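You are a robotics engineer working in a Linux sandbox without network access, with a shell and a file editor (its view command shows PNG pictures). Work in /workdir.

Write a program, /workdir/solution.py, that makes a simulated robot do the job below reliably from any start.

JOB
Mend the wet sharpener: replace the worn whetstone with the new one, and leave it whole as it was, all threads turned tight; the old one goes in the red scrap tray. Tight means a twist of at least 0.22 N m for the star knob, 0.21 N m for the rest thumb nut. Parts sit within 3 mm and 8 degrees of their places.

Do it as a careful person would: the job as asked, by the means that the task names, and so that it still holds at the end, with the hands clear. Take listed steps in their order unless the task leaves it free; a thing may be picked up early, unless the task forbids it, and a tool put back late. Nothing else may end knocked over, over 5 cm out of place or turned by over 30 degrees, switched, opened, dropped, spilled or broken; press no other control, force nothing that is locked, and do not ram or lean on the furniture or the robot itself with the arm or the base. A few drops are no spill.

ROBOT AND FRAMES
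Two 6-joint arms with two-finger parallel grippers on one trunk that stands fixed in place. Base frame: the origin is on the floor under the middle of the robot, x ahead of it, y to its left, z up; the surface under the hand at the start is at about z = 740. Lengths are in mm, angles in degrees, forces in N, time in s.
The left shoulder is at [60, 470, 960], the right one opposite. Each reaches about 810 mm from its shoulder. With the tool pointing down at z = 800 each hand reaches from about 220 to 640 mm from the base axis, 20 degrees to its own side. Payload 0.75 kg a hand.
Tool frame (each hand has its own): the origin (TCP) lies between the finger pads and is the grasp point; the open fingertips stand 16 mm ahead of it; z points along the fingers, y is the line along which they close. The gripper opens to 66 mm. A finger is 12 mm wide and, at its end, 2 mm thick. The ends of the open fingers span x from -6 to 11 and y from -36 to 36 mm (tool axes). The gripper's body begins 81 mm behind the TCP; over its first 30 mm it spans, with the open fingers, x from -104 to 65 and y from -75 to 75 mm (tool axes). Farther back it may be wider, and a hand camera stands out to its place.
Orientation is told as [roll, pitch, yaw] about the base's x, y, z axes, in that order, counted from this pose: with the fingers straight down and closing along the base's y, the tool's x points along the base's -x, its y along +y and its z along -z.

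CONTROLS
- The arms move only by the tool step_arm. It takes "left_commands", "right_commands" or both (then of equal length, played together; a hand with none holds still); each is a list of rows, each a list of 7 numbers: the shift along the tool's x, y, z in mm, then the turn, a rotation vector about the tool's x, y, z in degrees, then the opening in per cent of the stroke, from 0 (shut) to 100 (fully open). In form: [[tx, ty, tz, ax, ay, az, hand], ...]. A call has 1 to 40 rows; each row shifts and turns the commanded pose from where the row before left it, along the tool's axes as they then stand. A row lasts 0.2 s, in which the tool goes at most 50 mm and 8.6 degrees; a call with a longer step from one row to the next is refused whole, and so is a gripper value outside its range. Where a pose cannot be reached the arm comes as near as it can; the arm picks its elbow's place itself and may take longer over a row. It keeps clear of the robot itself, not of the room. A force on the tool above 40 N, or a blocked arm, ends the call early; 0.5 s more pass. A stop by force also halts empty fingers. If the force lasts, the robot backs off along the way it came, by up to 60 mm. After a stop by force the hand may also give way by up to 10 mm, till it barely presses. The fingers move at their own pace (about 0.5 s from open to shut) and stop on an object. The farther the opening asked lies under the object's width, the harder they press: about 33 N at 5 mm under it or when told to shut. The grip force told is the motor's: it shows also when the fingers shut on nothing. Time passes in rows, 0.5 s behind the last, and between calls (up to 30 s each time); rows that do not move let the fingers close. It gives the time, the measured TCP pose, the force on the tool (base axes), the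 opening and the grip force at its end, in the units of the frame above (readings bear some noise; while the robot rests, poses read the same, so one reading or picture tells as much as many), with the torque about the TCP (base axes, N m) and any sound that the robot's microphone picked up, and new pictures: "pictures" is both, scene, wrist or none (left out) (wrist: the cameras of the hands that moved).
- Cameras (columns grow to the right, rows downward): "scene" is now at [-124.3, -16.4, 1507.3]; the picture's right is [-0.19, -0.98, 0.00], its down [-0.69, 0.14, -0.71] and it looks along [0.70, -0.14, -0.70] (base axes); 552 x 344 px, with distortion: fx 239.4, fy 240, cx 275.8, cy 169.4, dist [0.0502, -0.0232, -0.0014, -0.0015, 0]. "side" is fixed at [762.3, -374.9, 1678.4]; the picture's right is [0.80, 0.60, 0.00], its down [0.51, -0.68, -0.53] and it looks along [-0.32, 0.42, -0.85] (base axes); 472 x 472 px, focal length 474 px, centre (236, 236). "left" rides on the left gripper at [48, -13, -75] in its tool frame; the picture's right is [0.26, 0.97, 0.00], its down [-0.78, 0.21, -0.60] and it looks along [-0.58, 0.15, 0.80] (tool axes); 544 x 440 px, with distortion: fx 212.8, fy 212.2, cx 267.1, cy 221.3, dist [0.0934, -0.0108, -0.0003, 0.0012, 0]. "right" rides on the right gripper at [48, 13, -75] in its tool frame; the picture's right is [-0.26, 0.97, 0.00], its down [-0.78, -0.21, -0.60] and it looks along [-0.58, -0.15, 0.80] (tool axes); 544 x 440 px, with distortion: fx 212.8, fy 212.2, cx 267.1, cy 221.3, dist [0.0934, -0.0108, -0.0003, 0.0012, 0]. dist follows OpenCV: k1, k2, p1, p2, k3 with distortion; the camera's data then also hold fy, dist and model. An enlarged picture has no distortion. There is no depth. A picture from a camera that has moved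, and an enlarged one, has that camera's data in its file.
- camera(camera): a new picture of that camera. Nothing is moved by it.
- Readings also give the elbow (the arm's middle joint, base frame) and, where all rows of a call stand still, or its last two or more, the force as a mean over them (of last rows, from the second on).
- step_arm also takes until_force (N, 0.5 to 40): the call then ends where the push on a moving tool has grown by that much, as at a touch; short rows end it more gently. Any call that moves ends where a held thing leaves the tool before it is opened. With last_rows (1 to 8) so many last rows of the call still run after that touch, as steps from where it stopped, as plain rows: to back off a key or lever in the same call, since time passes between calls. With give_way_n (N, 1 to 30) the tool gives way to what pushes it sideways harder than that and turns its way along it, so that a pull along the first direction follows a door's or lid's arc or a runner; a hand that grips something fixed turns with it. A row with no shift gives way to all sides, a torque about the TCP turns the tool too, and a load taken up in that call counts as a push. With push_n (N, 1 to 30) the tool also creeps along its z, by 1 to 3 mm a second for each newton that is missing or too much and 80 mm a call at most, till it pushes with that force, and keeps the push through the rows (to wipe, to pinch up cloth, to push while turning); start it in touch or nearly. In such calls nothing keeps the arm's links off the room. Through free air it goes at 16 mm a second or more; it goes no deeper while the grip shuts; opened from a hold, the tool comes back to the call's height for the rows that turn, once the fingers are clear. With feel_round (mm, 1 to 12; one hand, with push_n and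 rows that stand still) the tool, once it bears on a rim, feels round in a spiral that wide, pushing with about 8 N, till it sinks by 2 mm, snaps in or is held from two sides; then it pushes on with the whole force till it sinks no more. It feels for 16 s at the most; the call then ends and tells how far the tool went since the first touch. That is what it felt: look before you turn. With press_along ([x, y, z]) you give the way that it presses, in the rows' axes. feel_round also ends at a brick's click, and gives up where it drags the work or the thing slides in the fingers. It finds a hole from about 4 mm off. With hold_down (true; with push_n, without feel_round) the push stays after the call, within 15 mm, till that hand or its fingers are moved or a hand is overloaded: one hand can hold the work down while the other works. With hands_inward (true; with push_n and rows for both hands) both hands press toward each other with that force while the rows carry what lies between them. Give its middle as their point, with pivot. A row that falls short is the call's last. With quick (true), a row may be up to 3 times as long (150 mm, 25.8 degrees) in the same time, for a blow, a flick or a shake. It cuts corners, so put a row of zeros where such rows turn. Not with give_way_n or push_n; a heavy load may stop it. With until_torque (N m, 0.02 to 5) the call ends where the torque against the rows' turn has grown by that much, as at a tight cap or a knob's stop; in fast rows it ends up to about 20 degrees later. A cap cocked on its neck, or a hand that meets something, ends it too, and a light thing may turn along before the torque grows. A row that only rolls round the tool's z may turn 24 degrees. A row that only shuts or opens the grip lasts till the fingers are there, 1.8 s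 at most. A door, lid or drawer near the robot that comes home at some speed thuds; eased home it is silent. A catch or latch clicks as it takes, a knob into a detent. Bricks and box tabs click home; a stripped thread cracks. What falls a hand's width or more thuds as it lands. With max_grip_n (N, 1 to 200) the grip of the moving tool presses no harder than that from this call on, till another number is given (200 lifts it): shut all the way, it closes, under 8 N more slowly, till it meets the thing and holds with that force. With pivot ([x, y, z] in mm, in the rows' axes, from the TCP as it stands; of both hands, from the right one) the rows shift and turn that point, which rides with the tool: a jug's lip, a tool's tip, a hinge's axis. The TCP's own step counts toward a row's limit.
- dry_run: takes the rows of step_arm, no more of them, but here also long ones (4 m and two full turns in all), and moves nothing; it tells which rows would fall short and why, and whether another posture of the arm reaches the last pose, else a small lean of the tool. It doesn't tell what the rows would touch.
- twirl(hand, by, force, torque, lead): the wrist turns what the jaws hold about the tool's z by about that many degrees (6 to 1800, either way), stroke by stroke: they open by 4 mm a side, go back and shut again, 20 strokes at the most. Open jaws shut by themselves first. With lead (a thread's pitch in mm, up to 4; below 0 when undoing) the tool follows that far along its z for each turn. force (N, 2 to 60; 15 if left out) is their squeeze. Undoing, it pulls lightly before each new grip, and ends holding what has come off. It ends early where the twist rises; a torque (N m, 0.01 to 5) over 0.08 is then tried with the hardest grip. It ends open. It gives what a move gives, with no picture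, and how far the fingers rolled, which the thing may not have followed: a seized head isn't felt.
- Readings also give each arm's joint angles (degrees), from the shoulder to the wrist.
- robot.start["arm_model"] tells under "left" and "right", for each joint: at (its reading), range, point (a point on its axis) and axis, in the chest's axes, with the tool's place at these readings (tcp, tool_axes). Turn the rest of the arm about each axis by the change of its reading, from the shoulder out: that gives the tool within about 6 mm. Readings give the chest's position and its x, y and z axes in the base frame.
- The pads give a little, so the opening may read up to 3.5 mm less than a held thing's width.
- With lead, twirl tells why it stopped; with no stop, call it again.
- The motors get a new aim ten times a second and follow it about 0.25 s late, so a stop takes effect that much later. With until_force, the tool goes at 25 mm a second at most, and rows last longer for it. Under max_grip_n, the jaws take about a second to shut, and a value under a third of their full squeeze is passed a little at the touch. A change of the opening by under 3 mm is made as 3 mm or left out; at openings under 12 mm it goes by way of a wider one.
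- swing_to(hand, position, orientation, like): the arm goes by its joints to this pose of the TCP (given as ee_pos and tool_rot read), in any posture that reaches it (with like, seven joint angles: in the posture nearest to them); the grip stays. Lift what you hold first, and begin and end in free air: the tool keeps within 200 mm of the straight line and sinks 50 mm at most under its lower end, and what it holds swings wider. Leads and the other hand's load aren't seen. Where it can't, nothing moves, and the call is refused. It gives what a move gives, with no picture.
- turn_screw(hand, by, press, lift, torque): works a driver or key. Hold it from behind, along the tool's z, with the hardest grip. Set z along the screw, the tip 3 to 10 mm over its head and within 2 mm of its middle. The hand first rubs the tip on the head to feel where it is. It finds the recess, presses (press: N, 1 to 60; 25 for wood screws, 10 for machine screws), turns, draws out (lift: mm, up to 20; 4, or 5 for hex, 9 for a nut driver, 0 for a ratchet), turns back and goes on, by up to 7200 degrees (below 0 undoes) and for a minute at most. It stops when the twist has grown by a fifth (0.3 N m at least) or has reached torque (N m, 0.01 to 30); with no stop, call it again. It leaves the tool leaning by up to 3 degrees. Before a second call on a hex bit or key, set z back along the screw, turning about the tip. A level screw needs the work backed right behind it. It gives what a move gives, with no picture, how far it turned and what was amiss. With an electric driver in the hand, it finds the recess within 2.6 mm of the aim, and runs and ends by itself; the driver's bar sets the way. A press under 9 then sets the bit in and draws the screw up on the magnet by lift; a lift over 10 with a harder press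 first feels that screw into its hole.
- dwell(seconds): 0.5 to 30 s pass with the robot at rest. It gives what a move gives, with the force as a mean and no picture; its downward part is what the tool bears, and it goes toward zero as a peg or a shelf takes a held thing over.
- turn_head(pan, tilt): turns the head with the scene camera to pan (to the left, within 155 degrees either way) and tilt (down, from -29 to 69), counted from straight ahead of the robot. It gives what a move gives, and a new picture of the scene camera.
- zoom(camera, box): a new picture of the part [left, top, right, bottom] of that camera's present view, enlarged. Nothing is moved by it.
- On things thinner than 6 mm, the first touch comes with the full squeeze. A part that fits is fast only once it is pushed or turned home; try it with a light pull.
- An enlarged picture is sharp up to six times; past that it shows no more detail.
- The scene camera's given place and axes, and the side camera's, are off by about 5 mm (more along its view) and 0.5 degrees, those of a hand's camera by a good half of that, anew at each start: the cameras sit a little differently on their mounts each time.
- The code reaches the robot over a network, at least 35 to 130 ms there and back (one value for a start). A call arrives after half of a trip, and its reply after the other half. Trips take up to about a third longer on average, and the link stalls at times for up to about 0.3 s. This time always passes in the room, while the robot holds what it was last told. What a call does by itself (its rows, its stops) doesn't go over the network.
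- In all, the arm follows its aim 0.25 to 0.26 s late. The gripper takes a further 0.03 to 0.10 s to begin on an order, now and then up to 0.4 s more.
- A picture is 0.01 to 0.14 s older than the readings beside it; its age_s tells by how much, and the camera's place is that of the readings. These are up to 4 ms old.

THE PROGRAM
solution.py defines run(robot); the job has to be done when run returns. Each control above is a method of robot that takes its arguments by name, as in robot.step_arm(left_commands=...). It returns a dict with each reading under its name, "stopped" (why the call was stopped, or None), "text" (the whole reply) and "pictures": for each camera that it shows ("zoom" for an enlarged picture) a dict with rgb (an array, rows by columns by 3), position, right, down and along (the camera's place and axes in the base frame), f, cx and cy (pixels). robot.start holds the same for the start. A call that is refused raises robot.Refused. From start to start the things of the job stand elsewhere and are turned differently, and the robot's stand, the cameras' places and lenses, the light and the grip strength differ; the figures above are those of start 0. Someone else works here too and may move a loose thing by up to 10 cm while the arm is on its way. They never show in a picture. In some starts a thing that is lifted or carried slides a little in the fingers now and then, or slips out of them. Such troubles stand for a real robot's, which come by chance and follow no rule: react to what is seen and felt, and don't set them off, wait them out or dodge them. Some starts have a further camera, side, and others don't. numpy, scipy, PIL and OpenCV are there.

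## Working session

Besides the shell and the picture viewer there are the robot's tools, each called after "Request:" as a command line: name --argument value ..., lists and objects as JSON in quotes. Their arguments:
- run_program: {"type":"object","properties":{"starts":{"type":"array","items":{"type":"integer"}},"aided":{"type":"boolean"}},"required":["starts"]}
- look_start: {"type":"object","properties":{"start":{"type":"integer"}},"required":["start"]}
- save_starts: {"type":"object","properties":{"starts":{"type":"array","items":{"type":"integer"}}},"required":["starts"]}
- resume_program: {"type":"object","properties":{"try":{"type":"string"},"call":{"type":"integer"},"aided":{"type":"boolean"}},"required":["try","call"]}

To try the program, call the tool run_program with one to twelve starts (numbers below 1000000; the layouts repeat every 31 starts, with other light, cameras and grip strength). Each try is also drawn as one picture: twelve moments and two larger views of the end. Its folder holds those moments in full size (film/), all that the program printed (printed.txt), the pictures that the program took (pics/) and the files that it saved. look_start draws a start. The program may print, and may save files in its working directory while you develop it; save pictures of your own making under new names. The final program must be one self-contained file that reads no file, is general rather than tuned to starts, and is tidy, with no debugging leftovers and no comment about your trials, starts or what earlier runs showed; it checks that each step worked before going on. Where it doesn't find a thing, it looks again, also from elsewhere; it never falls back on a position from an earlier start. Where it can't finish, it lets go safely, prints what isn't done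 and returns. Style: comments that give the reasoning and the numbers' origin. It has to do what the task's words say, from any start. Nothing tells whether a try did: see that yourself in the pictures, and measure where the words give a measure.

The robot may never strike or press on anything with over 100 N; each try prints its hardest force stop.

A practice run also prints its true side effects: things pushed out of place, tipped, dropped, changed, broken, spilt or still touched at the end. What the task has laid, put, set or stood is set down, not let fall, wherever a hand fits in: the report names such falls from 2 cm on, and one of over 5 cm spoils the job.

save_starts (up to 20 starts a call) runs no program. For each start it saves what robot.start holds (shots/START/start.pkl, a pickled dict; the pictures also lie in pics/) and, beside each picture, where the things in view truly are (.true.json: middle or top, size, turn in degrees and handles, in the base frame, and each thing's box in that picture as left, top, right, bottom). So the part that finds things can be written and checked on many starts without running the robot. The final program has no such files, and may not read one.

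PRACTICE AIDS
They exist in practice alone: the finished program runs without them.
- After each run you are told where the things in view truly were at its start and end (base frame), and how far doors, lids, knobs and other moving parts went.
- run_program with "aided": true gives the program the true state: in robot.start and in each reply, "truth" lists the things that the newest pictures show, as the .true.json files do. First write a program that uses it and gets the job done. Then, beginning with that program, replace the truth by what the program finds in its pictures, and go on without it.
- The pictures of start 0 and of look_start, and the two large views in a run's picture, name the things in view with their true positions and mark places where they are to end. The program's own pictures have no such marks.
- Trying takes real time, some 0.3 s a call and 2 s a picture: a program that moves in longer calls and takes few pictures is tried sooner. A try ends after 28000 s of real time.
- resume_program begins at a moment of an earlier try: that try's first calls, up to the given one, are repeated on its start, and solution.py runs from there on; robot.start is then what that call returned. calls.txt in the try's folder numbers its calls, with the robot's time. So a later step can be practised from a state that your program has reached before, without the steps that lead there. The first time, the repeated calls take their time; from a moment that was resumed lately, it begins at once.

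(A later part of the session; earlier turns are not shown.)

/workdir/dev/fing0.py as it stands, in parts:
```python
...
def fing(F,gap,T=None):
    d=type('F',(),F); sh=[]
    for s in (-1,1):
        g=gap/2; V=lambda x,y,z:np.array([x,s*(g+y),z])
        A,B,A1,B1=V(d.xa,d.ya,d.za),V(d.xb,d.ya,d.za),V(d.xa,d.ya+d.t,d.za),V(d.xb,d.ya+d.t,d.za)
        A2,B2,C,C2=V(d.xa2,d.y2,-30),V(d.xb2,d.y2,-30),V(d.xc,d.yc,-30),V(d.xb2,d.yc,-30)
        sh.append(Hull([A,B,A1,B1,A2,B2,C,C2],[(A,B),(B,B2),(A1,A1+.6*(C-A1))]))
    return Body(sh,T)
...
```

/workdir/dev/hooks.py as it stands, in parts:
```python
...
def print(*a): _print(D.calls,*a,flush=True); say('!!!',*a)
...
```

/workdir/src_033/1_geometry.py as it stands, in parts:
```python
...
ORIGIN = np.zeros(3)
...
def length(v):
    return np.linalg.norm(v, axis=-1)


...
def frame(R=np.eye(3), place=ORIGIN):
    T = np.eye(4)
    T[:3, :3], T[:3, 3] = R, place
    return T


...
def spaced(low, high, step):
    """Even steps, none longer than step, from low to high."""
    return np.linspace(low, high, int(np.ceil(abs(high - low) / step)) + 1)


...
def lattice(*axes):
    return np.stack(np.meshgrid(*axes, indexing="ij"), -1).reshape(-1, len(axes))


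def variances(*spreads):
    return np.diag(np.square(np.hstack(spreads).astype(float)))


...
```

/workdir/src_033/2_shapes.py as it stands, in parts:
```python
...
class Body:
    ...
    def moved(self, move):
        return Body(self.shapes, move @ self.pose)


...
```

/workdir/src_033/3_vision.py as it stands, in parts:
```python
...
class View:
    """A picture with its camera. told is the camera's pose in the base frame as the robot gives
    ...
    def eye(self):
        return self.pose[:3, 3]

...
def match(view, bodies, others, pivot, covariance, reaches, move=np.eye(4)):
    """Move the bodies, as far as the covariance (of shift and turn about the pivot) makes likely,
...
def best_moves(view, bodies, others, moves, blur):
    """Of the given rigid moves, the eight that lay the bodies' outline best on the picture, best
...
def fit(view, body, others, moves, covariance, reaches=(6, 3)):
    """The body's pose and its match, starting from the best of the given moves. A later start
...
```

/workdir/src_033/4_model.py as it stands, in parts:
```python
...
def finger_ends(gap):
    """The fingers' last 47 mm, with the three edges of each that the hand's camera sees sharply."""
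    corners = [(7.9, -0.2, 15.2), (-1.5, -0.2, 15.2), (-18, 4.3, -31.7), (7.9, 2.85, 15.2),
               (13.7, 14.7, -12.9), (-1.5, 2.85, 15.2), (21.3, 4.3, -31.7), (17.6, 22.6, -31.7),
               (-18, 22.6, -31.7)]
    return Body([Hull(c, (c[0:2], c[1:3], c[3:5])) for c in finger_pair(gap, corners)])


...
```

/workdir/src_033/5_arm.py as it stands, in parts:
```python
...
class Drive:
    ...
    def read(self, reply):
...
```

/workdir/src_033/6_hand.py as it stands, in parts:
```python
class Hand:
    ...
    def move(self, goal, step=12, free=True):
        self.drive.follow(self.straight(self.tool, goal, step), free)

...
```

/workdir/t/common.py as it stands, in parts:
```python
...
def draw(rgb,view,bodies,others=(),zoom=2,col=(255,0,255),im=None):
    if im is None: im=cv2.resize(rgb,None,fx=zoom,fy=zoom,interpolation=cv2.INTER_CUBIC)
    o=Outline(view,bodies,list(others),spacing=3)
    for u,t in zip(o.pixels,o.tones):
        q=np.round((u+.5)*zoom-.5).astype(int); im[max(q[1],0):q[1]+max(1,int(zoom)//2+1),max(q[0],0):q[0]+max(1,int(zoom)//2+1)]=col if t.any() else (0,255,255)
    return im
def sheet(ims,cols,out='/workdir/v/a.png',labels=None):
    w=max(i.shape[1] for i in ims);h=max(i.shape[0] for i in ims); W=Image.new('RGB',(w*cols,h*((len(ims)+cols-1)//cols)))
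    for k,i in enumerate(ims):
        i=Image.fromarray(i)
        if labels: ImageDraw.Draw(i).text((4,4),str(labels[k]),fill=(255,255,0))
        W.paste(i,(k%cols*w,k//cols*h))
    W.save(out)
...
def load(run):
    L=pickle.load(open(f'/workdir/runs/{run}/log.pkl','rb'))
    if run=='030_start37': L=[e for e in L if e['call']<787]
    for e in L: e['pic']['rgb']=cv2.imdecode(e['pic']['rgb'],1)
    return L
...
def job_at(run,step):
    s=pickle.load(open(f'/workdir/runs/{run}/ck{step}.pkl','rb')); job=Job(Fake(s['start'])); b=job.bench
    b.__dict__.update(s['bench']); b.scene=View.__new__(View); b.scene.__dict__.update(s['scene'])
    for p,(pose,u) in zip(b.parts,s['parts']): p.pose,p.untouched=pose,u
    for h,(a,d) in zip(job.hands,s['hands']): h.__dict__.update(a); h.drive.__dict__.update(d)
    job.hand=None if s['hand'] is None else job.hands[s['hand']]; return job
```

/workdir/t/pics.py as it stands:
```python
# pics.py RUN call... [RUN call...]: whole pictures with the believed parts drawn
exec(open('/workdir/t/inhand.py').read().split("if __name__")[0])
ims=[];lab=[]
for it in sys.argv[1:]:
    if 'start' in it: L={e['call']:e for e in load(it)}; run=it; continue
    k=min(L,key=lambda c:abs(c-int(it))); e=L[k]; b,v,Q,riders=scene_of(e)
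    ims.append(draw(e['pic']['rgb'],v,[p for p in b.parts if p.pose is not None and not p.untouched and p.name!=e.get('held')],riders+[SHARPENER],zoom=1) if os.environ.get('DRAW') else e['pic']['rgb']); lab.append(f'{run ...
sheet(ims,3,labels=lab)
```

```bash
cd /workdir; sed -n '1,10p;62,137p' runs/033_start87/dbg.txt | cut -c1-250
```

```text
   0 ===== 0 find the sharpener t 0 wall 1 cpu 1
   4 ===== 1 find the scrap tray t 13.2 wall 27 cpu 3
   5   cands scrap tray cpu 5 [(26, 0.64, [62.0, 289.0, 1.0], 3), (5, 0.27, [61.0, 263.0, 1.0], 3), (3, 0.22, [63.0, 218.0, -0.0], 1)] TRUE []
   6   cands scrap tray cpu 7 [(70, 1.0, [70.0, -275.0, -0.0], 1), (48, 0.82, [45.0, -275.0, 0.0], 1), (14, 0.44, [70.0, -253.0, -0.0], 1)] TRUE []
   6   seen scrap tray 1.0 70 [  70.49 -275.05   -0.01] no truth
   6 ===== 2 find the new stone t 13.2 wall 66 cpu 16
   7   cands new stone cpu 1 [(152, 0.98, [85.0, 276.0, 12.0], 0), (19, 0.34, [67.0, 264.0, 13.0], 3), (2, 0.14, [63.0, 189.0, 13.0], 2)] TRUE [([85.0, 275.0, 22.0], 0)]
   8   cands new stone cpu 1 [(6, 0.17, [-10.0, -244.0, 35.0], 7), (5, 0.17, [22.0, -291.0, 35.0], 5), (5, 0.17, [18.0, -244.0, 34.0], 4)] TRUE [([85.0, 275.0, 22.0], 0)]
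   8   seen new stone 0.98 155 [ 84.68 275.86  11.97] err [-0.3  0.8 -0. ] yaw 0.0/0.0 tilt 0.3/0
   8 ===== 3 calibrate the left hand t 13.2 wall 78 cpu 18
 119   look l 0.9 515 innov [ 0.09  0.13  0.08 -0.   -0.01 -0.  ] at [-47.  95. 143.]
 119   seen left thumb nut 0.91 64 [-46.88  95.42 128.29] err [0.1 0.5 0.3] yaw -45.0/60.0 tilt 0.5/0
 120   settle 1 tol 0.9 [-0.3   0.85 -4.33] -> [-0.51  0.3   0.39  0.13  0.15  0.13]
 122   took left thumb nut 26.9 32.8 [ 1.93  0.   19.36]
 126   slide True 4:(-0.4,-0.2,1.2) 8:(-0.0,-0.3,1.0) 12:(-0.0,-0.6,0.6) 16:(-0.1,-0.5,1.5) rot [-0.24 -0.11  0.04] F [0.2, 0.9, -3.0]
 128   travel [-91. 270.  64.] tilt 0 yaw -60 miss [-3.32 -0.37 -0.55  0.36  0.18  0.45] bias [ 0.19 -0.23  0.62  0.16 -0.18 -0.46] play [ 0.04 -0.04 -0.01 -0.12 -0.07  0.07]
 129   look l 0.83 25 innov [-0.33 -0.32  0.64  0.05  0.08 -0.15] at [-89. 272.  45.]
 129   held left thumb nut 0.86 61 [ 0.35  0.15  0.08  0.13  0.35 -0.01]  err [-0.3  0.8  0.2] yaw -60.3/43.0 tilt 0.3/0
 129   UNSEEN new stone 0.04 2 [ 31.34 275.97  12.32] err [-53.5   0.7   0.3] yaw 0.0/0.0 tilt 1.7/0 BAD
 131   settle 2 tol 1.5 [ -2.69  -0.78 -40.24] -> [-1.2   0.59  0.21 -0.24 -0.04 -0.32]
 133   slide True 1:(-1.3,1.1,-0.4) -2:(-1.1,1.0,-1.8) rot [0.14 0.22 0.21] F [-1.8, 0.3, 12.5]
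 137   slide True 14:(-0.4,-0.2,1.1) 28:(-0.4,0.3,-0.1) rot [ 0.06  0.06 -0.2 ] F [-0.1, 0.6, -1.8]
 138   look l 1.0 31 innov [-1.32 -0.47  0.75 -0.02  0.05 -0.07] at [-90. 269.  37.]
 138   seen left thumb nut 0.87 53 [-90.3  270.53   0.42] err [-0.3  0.5  0.4] yaw -60.2/44.0 tilt 0.1/0
 138 ===== 7 take off the right thumb nut t 274.3 wall 510 cpu 31
 139   travel [-47. -95. 170.] tilt 0 yaw -54 miss [ 0.41 -0.33  0.09  0.11 -0.11  0.17] bias [ 0.19 -0.22  0.41  0.13 -0.07  0.01] play [ 0.04 -0.03  0.   -0.11 -0.05  0.08]
 140   look l 0.85 608 innov [-0.21 -0.44 -0.4   0.2   0.03  0.03] at [-48. -93. 161.]
 140   seen right thumb nut 0.97 58 [-47.02 -95.09 121.42] err [-0.1 -0.1  0.4] yaw 0.0/0.0 tilt 0.2/0
 141   settle 1 tol 1.5 [ 0.   -0.01 -5.8 ] -> [-0.4   1.02  0.95 -0.12 -0.04 -0.16]
 143   slide True 13:(0.6,-0.3,1.8) 2:(1.5,-1.0,1.2) rot [-0.2  -0.1   0.13] F [-0.9, 0.9, 0.0]
 144   look l 0.86 548 innov [-0.08  0.27 -0.24  0.22 -0.07 -0.04] at [-49. -93. 132.]
 190   slide True 14:(0.5,0.4,-1.0) 28:(-0.8,0.5,-6.6) rot [ 0.06  0.11 -0.03] F [0.6, -0.6, -0.5]
 191   look l 0.83 554 innov [ 0.25 -0.15 -0.41  0.13  0.04  0.02] at [-48. -93. 166.]
 191   seen right thumb nut 0.95 57 [-47.01 -95.11 128.71] err [-0.1 -0.1  0.7] yaw -0.0/127.0 tilt 0.4/0
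 192   travel [-157.  444.  290.] tilt 3 yaw 3 miss [ 1.38  0.21 -0.61  0.16 -0.36  0.08] bias [ 0.13 -0.23  0.53  0.1  -0.28 -0.05] play [ 0.06  0.01  0.06 -0.08 -0.02  0.05]
 193   travel [-46. -93. 178.] tilt 0 yaw 60 miss [ 0.38 -0.16  2.83 -0.12 -0.01 -0.09] bias [ 0.05 -0.28  0.4   0.06 -0.14  0.01] play [-0.03 -0.04 -0.02 -0.05 -0.09  0.01]
 194   look r 0.84 585 innov [ 0.6  -0.37 -1.05  0.11 -0.   -0.1 ] at [-48. -94. 164.]
 194   seen right thumb nut 0.91 60 [-47.28 -95.43 128.68] err [-0.3 -0.5  0.7] yaw 60.0/127.0 tilt 0.5/0
 198   settle 4 tol 1.5 [ 0.25 -1.23 -3.28] -> [-0.63  0.63  1.52  0.22 -0.05  0.12]
 200   slide True 13:(-0.4,-0.2,-0.8) 4:(-0.3,0.8,-0.4) rot [ 0.1   0.03 -0.06] F [3.8, 4.9, -0.5]
 201   look r 0.85 580 innov [-0.56 -1.15 -0.   -0.01 -0.07  0.02] at [-48. -97. 143.]
 201   seen right thumb nut 0.91 69 [-47.39 -95.51 128.62] err [-0.4 -0.5  0.6] yaw 60.0/127.0 tilt 0.1/0
 202   settle 1 tol 0.9 [ 0.14  1.18 -4.83] -> [-0.69  0.11 -1.11  0.    0.05  0.3 ]
 204 !!! Trying to take off the right thumb nut: the fingers missed the right thumb nut.
 207   travel [ -76. -146.  304.] tilt 20 yaw 60 miss [-1.31 -0.02 -1.87 -0.35  0.11 -0.05] bias [-0.01 -0.23  0.34  0.02  0.05 -0.17] play [-0.06 -0.02  0.03 -0.09 -0.   -0.09]
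 208   look r 0.46 292 innov [ 4.24  2.78 -1.09  0.6  -0.88  0.64] at [ -75. -145.  294.]
 208   cands right thumb nut cpu 3 [(38, 1.0, [-37.0, -79.0, 123.0], 1), (31, 0.72, [-43.0, -102.0, 150.0], 89), (29, 0.7, [-56.0, -92.0, 150.0], 88)] TRUE [([-90.0, 270.0, 8.0], 0), ([-47.0, -95.0, 136.0], 0)]
 209   travel [-41. -88. 185.] tilt 10 yaw 60 miss [ 2.45 -0.92 -2.68 -0.05  0.03  0.22] bias [ 0.04 -0.36  0.36  0.01  0.1   0.09] play [-0.08  0.01  0.03 -0.1  -0.02 -0.12]
 210   look r 0.8 687 innov [2.29 3.23 1.85 0.26 0.   0.03] at [-46. -90. 174.]
 210   cands right thumb nut cpu 1 [(61, 0.97, [-48.0, -96.0, 131.0], 1), (28, 0.56, [-48.0, -95.0, 152.0], 177), (20, 0.54, [-38.0, -91.0, 143.0], 87)] TRUE [([-90.0, 270.0, 8.0], 0), ([-47.0, -95.0, 136.0], 0)]
 210   seen right thumb nut 0.97 63 [-48.16 -95.59 130.64] err [-1.  -0.5  2.6] yaw -0.0/127.0 tilt 1.3/0
 211   travel [-47. -94. 180.] tilt 0 yaw 60 miss [-0.51  0.81  0.57  0.32  0.07 -0.12] bias [ 0.04 -0.32  0.36 -0.01  0.15  0.05] play [-0.08  0.01  0.03 -0.12 -0.03 -0.12]
 212   look r 0.84 582 innov [-0.65 -0.63 -1.29 -0.04  0.05 -0.06] at [-47. -95. 170.]
 212   seen right thumb nut 0.94 59 [-47.39 -95.36 129.07] err [-0.4 -0.4  1.1] yaw 60.0/127.0 tilt 0.3/0
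 213   settle 1 tol 1.5 [-0.26 -0.03 -8.8 ] -> [ 0.79  0.71  2.11  0.36 -0.15 -0.15]
 215   slide True 13:(0.3,1.3,1.2) 4:(1.2,2.0,3.8) rot [ 0.44 -0.21 -0.15] F [-2.4, -4.3, 0.2]
 216   look r 0.83 566 innov [-0.78 -1.22 -0.35 -0.01 -0.18 -0.19] at [-48. -96. 139.]
 216   seen right thumb nut 0.81 66 [-47.32 -95.76 128.64] err [-0.3 -0.8  0.6] yaw 60.0/127.0 tilt 0.5/0
 218 !!! Trying to take off the right thumb nut: the fingers missed the right thumb nut.
 221   travel [ -73. -111.  311.] tilt 10 yaw 30 miss [-0.8   0.81  0.15 -0.06 -0.06 -0.23] bias [ 0.02 -0.35  0.41 -0.02  0.15 -0.16] play [-0.06  0.    0.02 -0.1  -0.01 -0.1 ]
 222   look r 0.86 527 innov [5.28 1.44 1.98 0.12 0.13 0.18] at [ -75. -112.  298.]
 222   cands right thumb nut cpu 2 [(38, 0.95, [-46.0, -95.0, 130.0], 3), (36, 0.77, [-55.0, -101.0, 137.0], 85), (23, 0.69, [-37.0, -93.0, 145.0], 87)] TRUE [([-90.0, 270.0, 8.0], 0), ([-47.0, -95.0, 136.0], 0)]
 223   travel [-66. -95. 197.] tilt 20 yaw 0 miss [-0.84  1.16  0.92 -0.08 -0.17  0.07] bias [-0.02 -0.4   0.57  0.07 -0.01 -0.17] play [-0.05  0.01  0.   -0.09 -0.03 -0.1 ]
 224   look r 0.53 320 innov [-1.94 -4.28  0.99 -0.25 -0.84 -0.15] at [-63. -97. 184.]
 224   cands right thumb nut cpu 1 [(58, 1.0, [-46.0, -101.0, 132.0], 4), (32, 0.62, [-43.0, -101.0, 152.0], 174), (32, 0.77, [-31.0, -104.0, 137.0], 87)] TRUE [([-90.0, 270.0, 8.0], 0), ([-47.0, -95.0, 136.0], 0)]
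 224   seen right thumb nut 1.0 58 [ -45.79 -100.67  132.47] err [ 1.8 -5.8  4.5] yaw 0.0/127.0 tilt 4.2/0 BAD
 225   travel [ -44. -100.  182.] tilt 5 yaw 45 miss [-0.51  0.47  0.64  0.12 -0.19  0.13] bias [-0.06 -0.36  0.51  0.13  0.07 -0.14] play [-0.06 -0.   -0.01 -0.1  -0.04 -0.1 ]
 226   look r 0.9 523 innov [-0.82 -0.04 -0.24 -0.01  0.28  0.05] at [ -44. -101.  170.]
 226   seen right thumb nut 0.89 56 [-47.15 -95.3  128.73] err [-0.2 -0.3  0.7] yaw 45.1/127.0 tilt 0.3/0
 227   settle 1 tol 1.5 [-3.4   5.75 -9.72] -> [ 0.36  0.65  1.44 -0.01 -0.23  0.06]
 229   slide True 13:(-0.2,1.7,0.9) 4:(-0.4,0.8,-0.4) rot [0.19 0.17 0.07] F [-2.3, -2.8, 2.7]
 230   look r 0.86 510 innov [ 1.15 -0.56  0.34 -0.02  0.12 -0.03] at [-48. -96. 143.]
 230   seen right thumb nut 0.91 69 [-47.27 -95.41 128.47] err [-0.2 -0.5  0.5] yaw 45.1/127.0 tilt 0.4/0
 238   settle 8 tol 0.9 [ 0.32  0.18 -4.48] -> [-0.42 -0.73 -3.97 -0.31  0.15  0.12]
 240   took right thumb nut 25.0 32.7 [ 6.4   0.   25.95]
 245   slide True 4:(0.3,-0.5,-0.7) 8:(0.6,-0.3,-0.0) 12:(0.1,0.4,2.6) 16:(-0.2,-0.2,2.5) rot [ 0.04  0.1  -0.04] F [1.2, 2.9, -1.5]
 247 TEXT heard: thud
 247 DROPPED right thumb nut [ -74.93 -236.86  185.03] 7 9
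 249 !!! Trying to take off the right thumb nut: forced drop.
 253   travel [ -62. -214.  175.] tilt 10 yaw 60 miss [ 1.45  2.86  5.19  0.52 -0.31  0.04] bias [-0.07 -0.7   0.98 -0.   -0.06 -0.05] play [-0.04  0.09  0.05 -0.05  0.01 -0.08]
 254   look r 0.48 305 innov [ 0.21  3.22  2.77 -1.46  0.93 -0.29] at [ -65. -220.  160.]
 254   cands right thumb nut cpu 2 [(37, 0.77, [-90.0, -237.0, 14.0], 90), (35, 1.0, [-79.0, -242.0, 2.0], 1), (31, 0.71, [-71.0, -251.0, 14.0], 90)] TRUE [([-90.0, 270.0, 8.0], 0), ([-76.0, -237.0, 8.0], 0)]
 255   travel [ -79. -242.   65.] tilt 0 yaw 60 miss [1.15 0.02 1.02 0.12 0.08 0.18] bias [-0.04 -0.7   1.08  0.02 -0.16  0.14] play [-0.03  0.1   0.03 -0.04 -0.   -0.07]
 256   look r 0.7 47 innov [-2.15 -2.35  0.91 -0.34 -0.06 -0.33] at [ -81. -244.   52.]
 256   cands right thumb nut cpu 1 [(54, 0.95, [-78.0, -242.0, 2.0], 2), (29, 0.6, [-77.0, -241.0, 21.0], 176), (28, 0.6, [-84.0, -251.0, 13.0], 89)] TRUE [([-90.0, 270.0, 8.0], 0), ([-76.0, -237.0, 8.0], 0)]
 256   seen right thumb nut 0.95 57 [ -78.14 -242.      1.84] err [-2.3 -4.8  1.8] yaw 0.0/126.0 tilt 1.8/0 BAD
```

```bash
cd /workdir; sed -n '198,205p;213,219p;228,241p' runs/033_start87/calls.txt | cut -c1-260; OMP_NUM_THREADS=1 DRAW=1 python3 t/pics.py 033_start87 194 201 216 226 230 210
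```

```text
198 380.4 s step_arm
199 381.8 s step_arm
200 383.5 s step_arm
201 384.3 s step_arm
202 385.4 s step_arm
203 386.9 s step_arm
204 387.8 s step_arm
205 388.8 s step_arm
213 404.5 s step_arm
214 405.9 s step_arm
215 407.5 s step_arm
216 408.3 s step_arm
217 409.9 s step_arm
218 410.8 s step_arm
219 412.0 s step_arm
228 430.6 s step_arm
229 432.1 s step_arm
230 432.9 s step_arm
231 434.1 s step_arm
232 435.0 s step_arm
233 436.0 s step_arm
234 437.0 s step_arm
235 438.0 s step_arm
236 438.9 s step_arm
237 439.9 s step_arm
238 440.9 s step_arm
239 441.9 s step_arm
240 442.6 s step_arm
241 443.8 s step_arm
```

View /workdir/v/a.png

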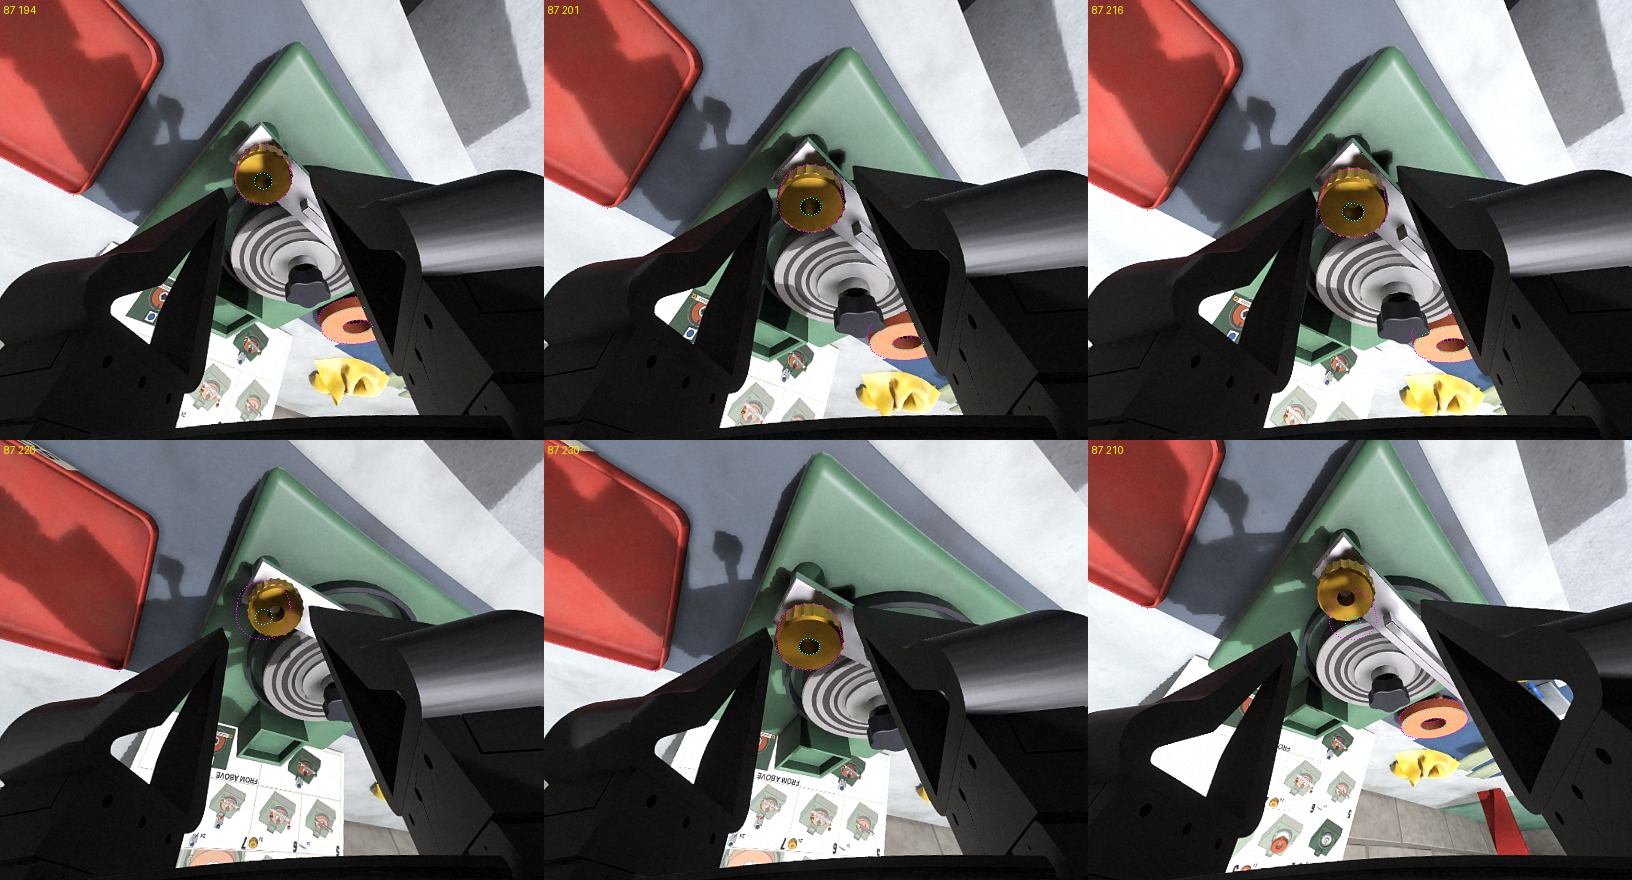

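```bash
cd /workdir; sed -n '10,27p' runs/033_start87/dbg.txt | cut -c1-250; grep -h "took.*nut" runs/03[123]_*/dbg.txt | awk '{print $6}' | sort -n | uniq -c | tr '\n' ';'; echo; grep -l "fingers missed" runs/03*/dbg.txt; python3 - <<'E'
import pickle,numpy as np
np.set_printoptions(precision=2,suppress=True,linewidth=200)
M=pickle.load(open('/workdir/runs/033_start87/moves.pkl','rb'))
for m in M:
    if 198<=m[0]<=205 or 228<=m[0]<=241: print(m[0],m[1],'goal',m[3],'got',m[4],'cmd',m[10],'bias',m[8])
E
```

```text
   8 ===== 3 calibrate the left hand t 13.2 wall 78 cpu 18
   9   travel [-80. 100. 235.] tilt 0 yaw -35 miss [-2.7  -1.29  0.69 -0.18  0.09 -0.07] bias [-0.1   0.07  0.04 -0.04  0.03 -0.16] play [ 0.02 -0.02 -0.02 -0.01  0.01  0.01]
  10   fingers 0.93 95 [-0.98 -3.1  -0.93 -0.1  -0.2  -0.07]
  10   look l 0.8 565 innov [ 5.    2.99  3.09 -2.26  3.49  1.15] at [-85. 101. 219.]
  11   travel [-90.  20. 220.] tilt 0 yaw 25 miss [ 3.01  0.14 -0.45  0.08 -0.17  0.3 ] bias [-0.04 -0.04  0.06 -0.01  0.03 -0.15] play [ 0.01 -0.02 -0.03 -0.07  0.01  0.02]
  12   look l 0.85 625 innov [ 1.67  0.09  1.21  0.41  0.53 -0.01] at [-97.  19. 208.]
  13   travel [-10. 140. 215.] tilt 0 yaw -90 miss [-0.08  1.77  0.17 -0.26  0.12 -0.24] bias [ 0.11  0.02 -0.03 -0.03  0.06  0.35] play [ 0.06  0.02 -0.   -0.03  0.01  0.06]
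  14   look l 0.86 811 innov [-1.21 -0.25 -1.06  0.09 -0.03 -0.01] at [ -8. 140. 205.]
  14 ===== 4 calibrate the right hand t 46.8 wall 105 cpu 19
  15   travel [-159.  446.  290.] tilt 3 yaw 3 miss [-0.27  2.4   0.89  0.13  0.28  0.52] bias [ 0.26 -0.13  0.17  0.02  0.04  0.23] play [ 0.06  0.02  0.   -0.02  0.05  0.06]
  16   travel [ -80. -100.  235.] tilt 0 yaw 35 miss [-0.39  1.28  0.16  0.43 -0.25 -0.07] bias [-0.01 -0.01  0.09 -0.04  0.09 -0.13] play [-0.01 -0.01 -0.   -0.01 -0.04  0.  ]
  17   fingers 0.64 64 [-2.5   0.14  8.22  0.05  0.07  0.1 ]
  17   look r 0.84 625 innov [ 13.79   1.62 -14.57   0.43  -0.76   1.91] at [ -93. -105.  238.]
  18   travel [-90. -20. 220.] tilt 0 yaw -25 miss [ 2.34 -1.74  4.13 -0.11 -0.1  -0.14] bias [ 0.03  0.06  0.03  0.01  0.03 -0.06] play [-0.01 -0.02 -0.01 -0.   -0.08  0.01]
  19   look r 0.8 683 innov [ 2.68 -2.52  0.94  0.12 -0.31  0.01] at [-97. -16. 197.]
  20   travel [ -10. -140.  215.] tilt 0 yaw 90 miss [ 0.25  2.18  0.65  0.39 -0.16  0.21] bias [-0.    0.05  0.11  0.02  0.09  0.03] play [-0.02 -0.04 -0.03 -0.04 -0.09  0.03]
  21   look r 0.81 773 innov [-5.63  6.7  -0.47 -0.31  0.15  0.01] at [  -5. -149.  203.]
  21 ===== 5 take off the drip feeder t 70.0 wall 138 cpu 20
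      1 25.0;      8 26.9;     21 27.0;     14 27.1;     25 27.2;     11 27.3;     10 27.4;      6 27.5;      9 27.6;     21 27.7;      1 27.8;
runs/032_start67/dbg.txt
runs/033_start79/dbg.txt
runs/033_start84/dbg.txt
runs/033_start87/dbg.txt
198 right goal [56.83 52.11 36.21  0.68 91.58 -5.32] got [56.77 52.38 35.98  0.6  91.76 -5.26] cmd [56.77 49.97 36.06  0.69 91.43 -4.86] bias [ 0.03 -0.16  0.39  0.06  0.07 -0.21]
199 right goal [56.83 52.15 37.85  0.68 89.9  -5.32] got [56.79 52.36 37.29  0.71 90.28 -5.35] cmd [57.04 49.99 37.75  0.7  89.72 -5.32] bias [ 0.03 -0.16  0.39  0.06  0.07 -0.21]
200 right goal [56.83 52.29 39.29  0.68 88.31 -5.32] got [56.79 52.21 39.39  0.6  88.38 -5.41] cmd [56.76 50.12 39.19  0.67 88.13 -5.14] bias [ 0.03 -0.16  0.39  0.06  0.07 -0.21]
201 right goal [56.79 52.21 39.39  0.6  88.38 -5.41] got [56.8  51.83 40.06  0.59 88.28 -5.41] cmd [56.76 50.81 38.86  0.55 88.31 -5.2 ] bias [ 0.03 -0.16  0.39  0.06  0.07 -0.21]
202 right goal [56.83 52.   40.65  0.65 87.28 -5.32] got [56.78 52.06 40.32  0.61 87.53 -5.07] cmd [56.77 51.42 40.52  0.69 87.09 -4.89] bias [ 0.03 -0.16  0.36  0.05  0.11 -0.16]
228 right goal [57.17 44.9  51.56 -0.63 77.53 10.28] got [57.17 44.95 51.61 -0.92 77.82 10.41] cmd [57.48 44.5  51.23 -0.9  77.37 10.6 ] bias [-0.08 -0.36  0.58  0.21  0.01 -0.16]
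229 right goal [57.18 45.25 52.65 -0.64 76.09 10.31] got [57.2  45.18 52.71 -0.9  76.17 10.43] cmd [57.25 44.81 52.33 -0.81 75.92 10.33] bias [-0.08 -0.36  0.58  0.21  0.01 -0.16]
230 right goal [57.2  45.18 52.71 -0.9  76.17 10.43] got [57.2  45.17 52.71 -0.9  76.18 10.43] cmd [57.28 43.99 51.98 -1.12 76.08 10.59] bias [-0.08 -0.36  0.58  0.21  0.01 -0.16]
231 right goal [57.09 45.39 53.17 -0.62 75.43 10.27] got [57.14 45.13 52.84 -0.78 75.7  10.34] cmd [56.94 44.99 52.84 -0.76 75.26 10.25] bias [-0.07 -0.42  0.52  0.16  0.08 -0.14]
232 right goal [57.09 45.39 53.17 -0.62 75.43 10.27] got [57.14 45.12 52.89 -0.78 75.66 10.34] cmd [56.92 45.06 52.91 -0.69 75.19 10.23] bias [-0.06 -0.46  0.48  0.12  0.12 -0.13]
233 right goal [57.09 45.39 53.17 -0.62 75.43 10.27] got [57.14 45.11 52.91 -0.78 75.61 10.33] cmd [56.91 45.12 52.95 -0.64 75.14 10.21] bias [-0.05 -0.5   0.45  0.08  0.15 -0.11]
234 right goal [57.09 45.39 53.17 -0.62 75.43 10.27] got [57.03 45.   53.13 -0.48 75.4  10.19] cmd [56.89 45.17 52.99 -0.6  75.11 10.2 ] bias [-0.06 -0.56  0.46  0.11  0.14 -0.13]
235 right goal [57.09 45.39 53.17 -0.62 75.43 10.27] got [57.11 44.92 53.29 -0.71 75.26 10.36] cmd [57.39 45.23 52.99 -0.85 75.2  10.59] bias [-0.06 -0.61  0.48  0.09  0.09 -0.11]
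236 right goal [57.09 45.39 53.17 -0.62 75.43 10.27] got [57.16 44.93 53.25 -0.81 75.31 10.4 ] cmd [57.18 45.31 52.11 -0.63 75.37 10.21] bias [-0.07 -0.67  0.5   0.06  0.06 -0.09]
237 right goal [57.09 45.39 53.17 -0.62 75.43 10.27] got [57.16 45.08 52.99 -0.8  75.55 10.4 ] cmd [56.92 45.37 52.09 -0.59 75.41 10.19] bias [-0.05 -0.7   0.47  0.03  0.08 -0.08]
238 right goal [57.09 45.39 53.17 -0.62 75.43 10.27] got [57.07 45.11 52.94 -0.59 75.6  10.38] cmd [56.9  45.42 52.97 -0.54 75.18 10.16] bias [-0.06 -0.73  0.45  0.03  0.1  -0.06]
240 right goal [56.99 45.12 52.72 -0.51 75.39 10.22] got [57.   45.12 52.71 -0.51 75.29 10.23] cmd [57.04 44.21 52.06 -0.55 75.2  10.28] bias [-0.06 -0.73  0.45  0.03  0.1  -0.06]
241 right goal [57.   44.96 52.25 -0.51 75.9  10.22] got [57.05 45.12 51.81 -0.5  76.28 10.2 ] cmd [57.06 43.2  51.15 -0.56 75.82 10.29] bias [-0.06 -0.73  0.45  0.03  0.1  -0.06]
```

```bash
cd /workdir; grep -h "  fingers" runs/03[0-3]_*/dbg.txt | sed 's/\[/ /; s/\]//' | awk '{print $5,$6,$7}' | sort -k3 -n | tr '\n' ';'; cat > t/fing.py <<'E'
# fing.py RUN: the finger fit on each hand's first looks
exec(open('/workdir/t/common.py').read())
ims=[];lab=[]
for run in sys.argv[1:]:
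    job=job_at(run,3); L=load(run)
    for h in job.hands:
        for e in [e for e in L if e.get('side')==h.drive.side and not e['held']][:3]:
            v=View(e['pic']); v.pose=h.eye(np.zeros(18))
            shifts = [frame(place=p) for p in lattice(*3 * [spaced(-9, 9, 1.5)])]
            body=finger_ends(e['gap'])
            res=[match(v,[body],[],ORIGIN,variances(3*[3],3*[.02]),(6,3),s) for s in best_moves(v,[body],[],shifts,1.5)]
            pose,found=fit(v,body,[],shifts,variances(3*[3],3*[.02]))
            print(run,h.drive.side,e['call'],pose[:3,3],round(found.share,2),found.count,[(r.move[:3,3].round().tolist(),int(r.count)) for r in res])
            ims.append(draw(e['pic']['rgb'],v,[body.moved(pose)],zoom=1)); lab.append(e['call'])
sheet(ims[:6],3,labels=lab)
E
OMP_NUM_THREADS=1 python3 t/fing.py 033_start87
```

```text
6.54 0.83 -9.06;-0.14 -2.73 -7.4;3.86 1.1 -6.55;2.05 2.67 -6.18;4.78 -0.27 -6.18;2.34 -1.22 -5.19;-1.23 -0.96 -5.15;2.91 0.77 -4.87;-1.03 -0.6 -4.73;3.24 -1.73 -4.42;5.41 -1.01 -4.17;1.06 1.66 -4.16;0.7 1.93 -4.14;0.6 0.84 -4.1;4.13 -1.04 -4.08;-0.3 1.14 -3.95;1.21 0.58 -3.83;2.03 -0.38 -3.62;0.34 0.71 -3.61;0.92 0.67 -3.56;0.06 -2.13 -2.84;0.69 -0.51 -2.43;2.1 -1.5 -2.3;2.07 -0.93 -2.26;-1.97 1.97 -2.2;0.34 -1.3 -2.16;1.83 2.18 -2.16;0.75 1.29 -2.12;3.21 -4.96 -1.86;1.56 -0.24 -1.68;3.28 -0.57 -1.66;-0.17 1.69 -1.61;-0.87 -0.57 -1.53;-1.8 1.02 -1.53;-2.65 3.14 -1.49;0.23 -0.06 -1.41;1.66 0.1 -1.4;0.65 1.22 -1.31;-0.61 -0.04 -1.24;2.53 -0.85 -1.02;-0.98 -3.1 -0.93;1.17 -1.44 -0.84;1.12 -0.86 -0.82;-0.42 1.54 -0.61;5.4 -1.82 -0.56;-1.73 -2.07 -0.55;-0.31 -0.85 -0.49;-0.51 -0.46 -0.38;-0.37 1.52 -0.37;-0.67 -3.37 -0.25;-0.15 -1.18 -0.17;0.65 0.59 -0.06;-0.04 3.19 0.07;-1.08 0.52 0.08;-3.27 -0.19 0.11;-0.47 1.98 0.12;2.03 2.49 0.14;1.62 0.82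 0.26;0.7 -1.59 0.31;-0.33 0.73 0.41;2.48 -1.6 0.63;-2.18 1.76 0.71;0.84 -1.12 0.76;0.57 -1.51 0.87;-2.64 0.77 1.07;0.02 -0.89 1.14;4.32 -2.02 1.18;-1.78 1.75 1.29;-0.94 -0.63 1.31;0.06 2.16 1.33;-0.42 -1.81 1.53;0.66 0. 2.12;-1.05 -4.78 2.24;-6.63 -1.08 2.3;-2.44 2.08 2.4;-0.01 -2.39 2.69;0.77 -0.02 2.7;-2.04 -0.59 2.77;1.1 2.24 2.84;-0.34 0.1 2.91;-3.41 -0.6 3.14;-1.14 -0.08 3.32;-1.96 1.77 3.35;-1.84 -3.65 3.43;-4.35 1.48 3.83;-3.86 1.85 3.9;-3.35 -1.96 4.03;-0.54 0.12 4.07;-5.49 3.21 4.11;-1.57 1.03 4.2;-2.69 -1.27 4.93;-3.29 1.01 5.25;-3.21 1.81 5.46;-2.08 1.81 5.66;-7.2 1.21 6.52;-2.5 0.14 8.22;033_start87 left 10 [1.27 2.9  1.12] 0.93 95 [([1.0, 3.0, 1.0], 95), ([1.0, 3.0, 1.0], 95), ([4.0, 0.0, -4.0], 80), ([4.0, 0.0, -4.0], 81), ([1.0, 3.0, 1.0], 95), ([1.0, 3.0, 1.0], 94), ([4.0, 0.0, -4.0], 80), ([1.0, 3.0, 1.0], 95)]
033_start87 left 12 [1.28 2.88 0.99] 0.91 93 [([1.0, 3.0, 1.0], 93), ([1.0, 3.0, 1.0], 93), ([4.0, 0.0, -4.0], 76), ([1.0, 3.0, 1.0], 93), ([1.0, 3.0, 1.0], 93), ([1.0, 3.0, 1.0], 93), ([1.0, 3.0, 1.0], 93), ([4.0, 0.0, -4.0], 77)]
033_start87 left 14 [1.31 2.85 0.81] 1.0 102 [([1.0, 3.0, 1.0], 102), ([1.0, 3.0, 1.0], 102), ([1.0, 3.0, 1.0], 103), ([4.0, 0.0, -4.0], 79), ([1.0, 3.0, 1.0], 102), ([1.0, 3.0, 1.0], 102), ([1.0, 3.0, 1.0], 102), ([1.0, 3.0, 1.0], 102)]
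033_start87 right 17 [ 2.42  0.   -8.35] 0.86 100 [([-4.0, -0.0, 8.0], 93), ([-2.0, 2.0, 0.0], 74), ([-4.0, -0.0, 8.0], 92), ([-4.0, -0.0, 8.0], 91), ([2.0, 0.0, -8.0], 100), ([-2.0, 2.0, 0.0], 74), ([1.0, -2.0, -1.0], 81), ([-2.0, -1.0, 5.0], 64)]
033_start87 right 19 [-3.73 -0.41  8.42] 0.9 87 [([-4.0, -0.0, 8.0], 87), ([-4.0, -0.0, 8.0], 87), ([-2.0, -1.0, 5.0], 67), ([1.0, -2.0, -1.0], 72), ([-2.0, 2.0, 1.0], 64), ([1.0, -2.0, -1.0], 72), ([-4.0, -0.0, 8.0], 87), ([2.0, -0.0, -8.0], 84)]
033_start87 right 21 [-3.7 -0.4  8.2] 0.98 95 [([-4.0, -0.0, 8.0], 95), ([-4.0, -0.0, 8.0], 95), ([-2.0, 2.0, 0.0], 78), ([-4.0, -0.0, 8.0], 95), ([-2.0, 2.0, 1.0], 78), ([-2.0, -1.0, 5.0], 68), ([-2.0, -1.0, 5.0], 69), ([-2.0, 2.0, 0.0], 78)]
```

View /workdir/v/a.png

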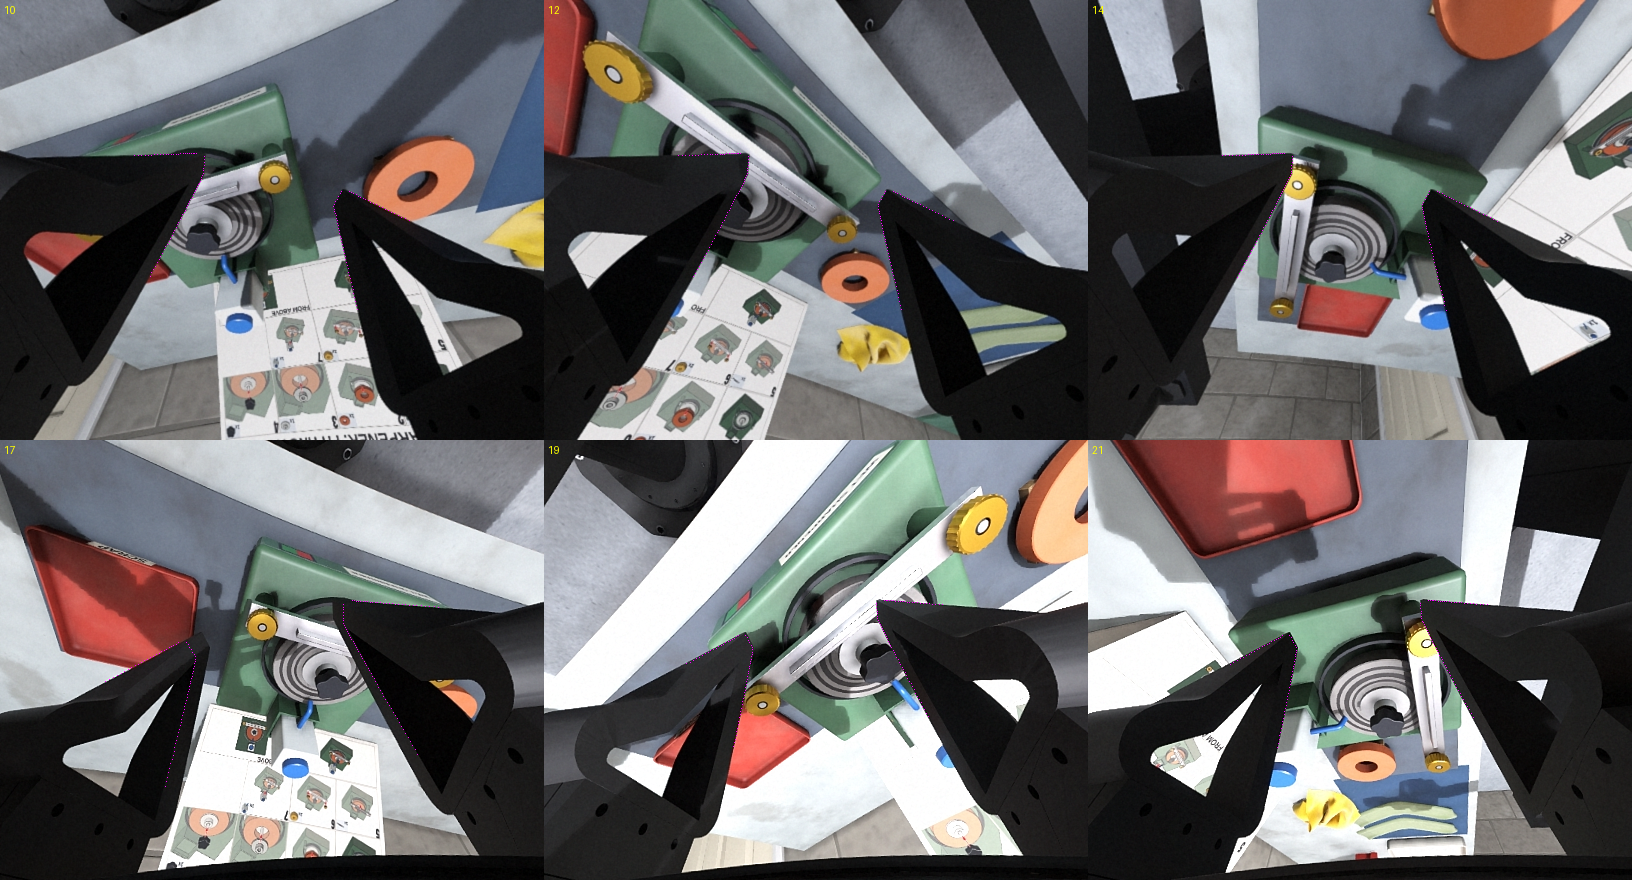

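```bash
cd /workdir; cat > t/fing2.py <<'E'
# finger fits on all hands' first three looks, with the darks clipped
exec(open('/workdir/t/common.py').read())
floor=float(sys.argv[1]); bad=0; n=0; low=0
shifts = [frame(place=p) for p in lattice(*3 * [spaced(-12, 12, 1.5)])]
for d in sorted(glob.glob('/workdir/runs/03[0-3]_*')):
    run=os.path.basename(d)
    try: job=job_at(run,3); L=load(run)
    except Exception as ex: continue
    for h in job.hands:
        out=[]
        for e in [e for e in L if e.get('side')==h.drive.side and not e['held']][:3]:
            v=View(e['pic']); v.pose=h.eye(np.zeros(18)); v.lab[...,0]=np.maximum(v.lab[...,0],floor)
            pose,found=fit(v,finger_ends(e['gap']),[],shifts,variances(3*[3],3*[.02]))
            out.append(np.r_[pose[:3,3],found.share])
        if len(out)<3: continue
        out=np.array(out); dev=length(out[:,:3]-np.median(out[:,:3],0)); n+=1
        if dev.max()>0.7 or out[:,3].min()<.75: print(run,h.drive.side,out.round(2).tolist(),flush=True)
print(n)
E
(OMP_NUM_THREADS=1 python3 t/fing2.py 0 > v/f0.txt &  OMP_NUM_THREADS=1 python3 t/fing2.py 25 > v/f25.txt; wait); tail -40 v/f0.txt v/f25.txt
```

```text
tail: option used in invalid context -- 4
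```

```bash
cd /workdir; for f in v/f0.txt v/f25.txt; do echo $f; tail -n 30 $f; done
```

```text
v/f0.txt
031_start59 left [[-5.9, 1.06, 3.95, 0.96], [0.41, 0.49, -12.2, 0.82], [-5.92, 1.06, 3.9, 0.97]]
032_start65 right [[2.87, -0.3, -11.84, 0.82], [-3.22, -0.73, 4.51, 0.96], [-3.25, -0.76, 4.62, 1.0]]
033_start87 right [[2.42, 0.0, -8.34, 0.86], [-3.73, -0.41, 8.42, 0.9], [-3.7, -0.4, 8.2, 0.98]]
96
v/f25.txt
96
```

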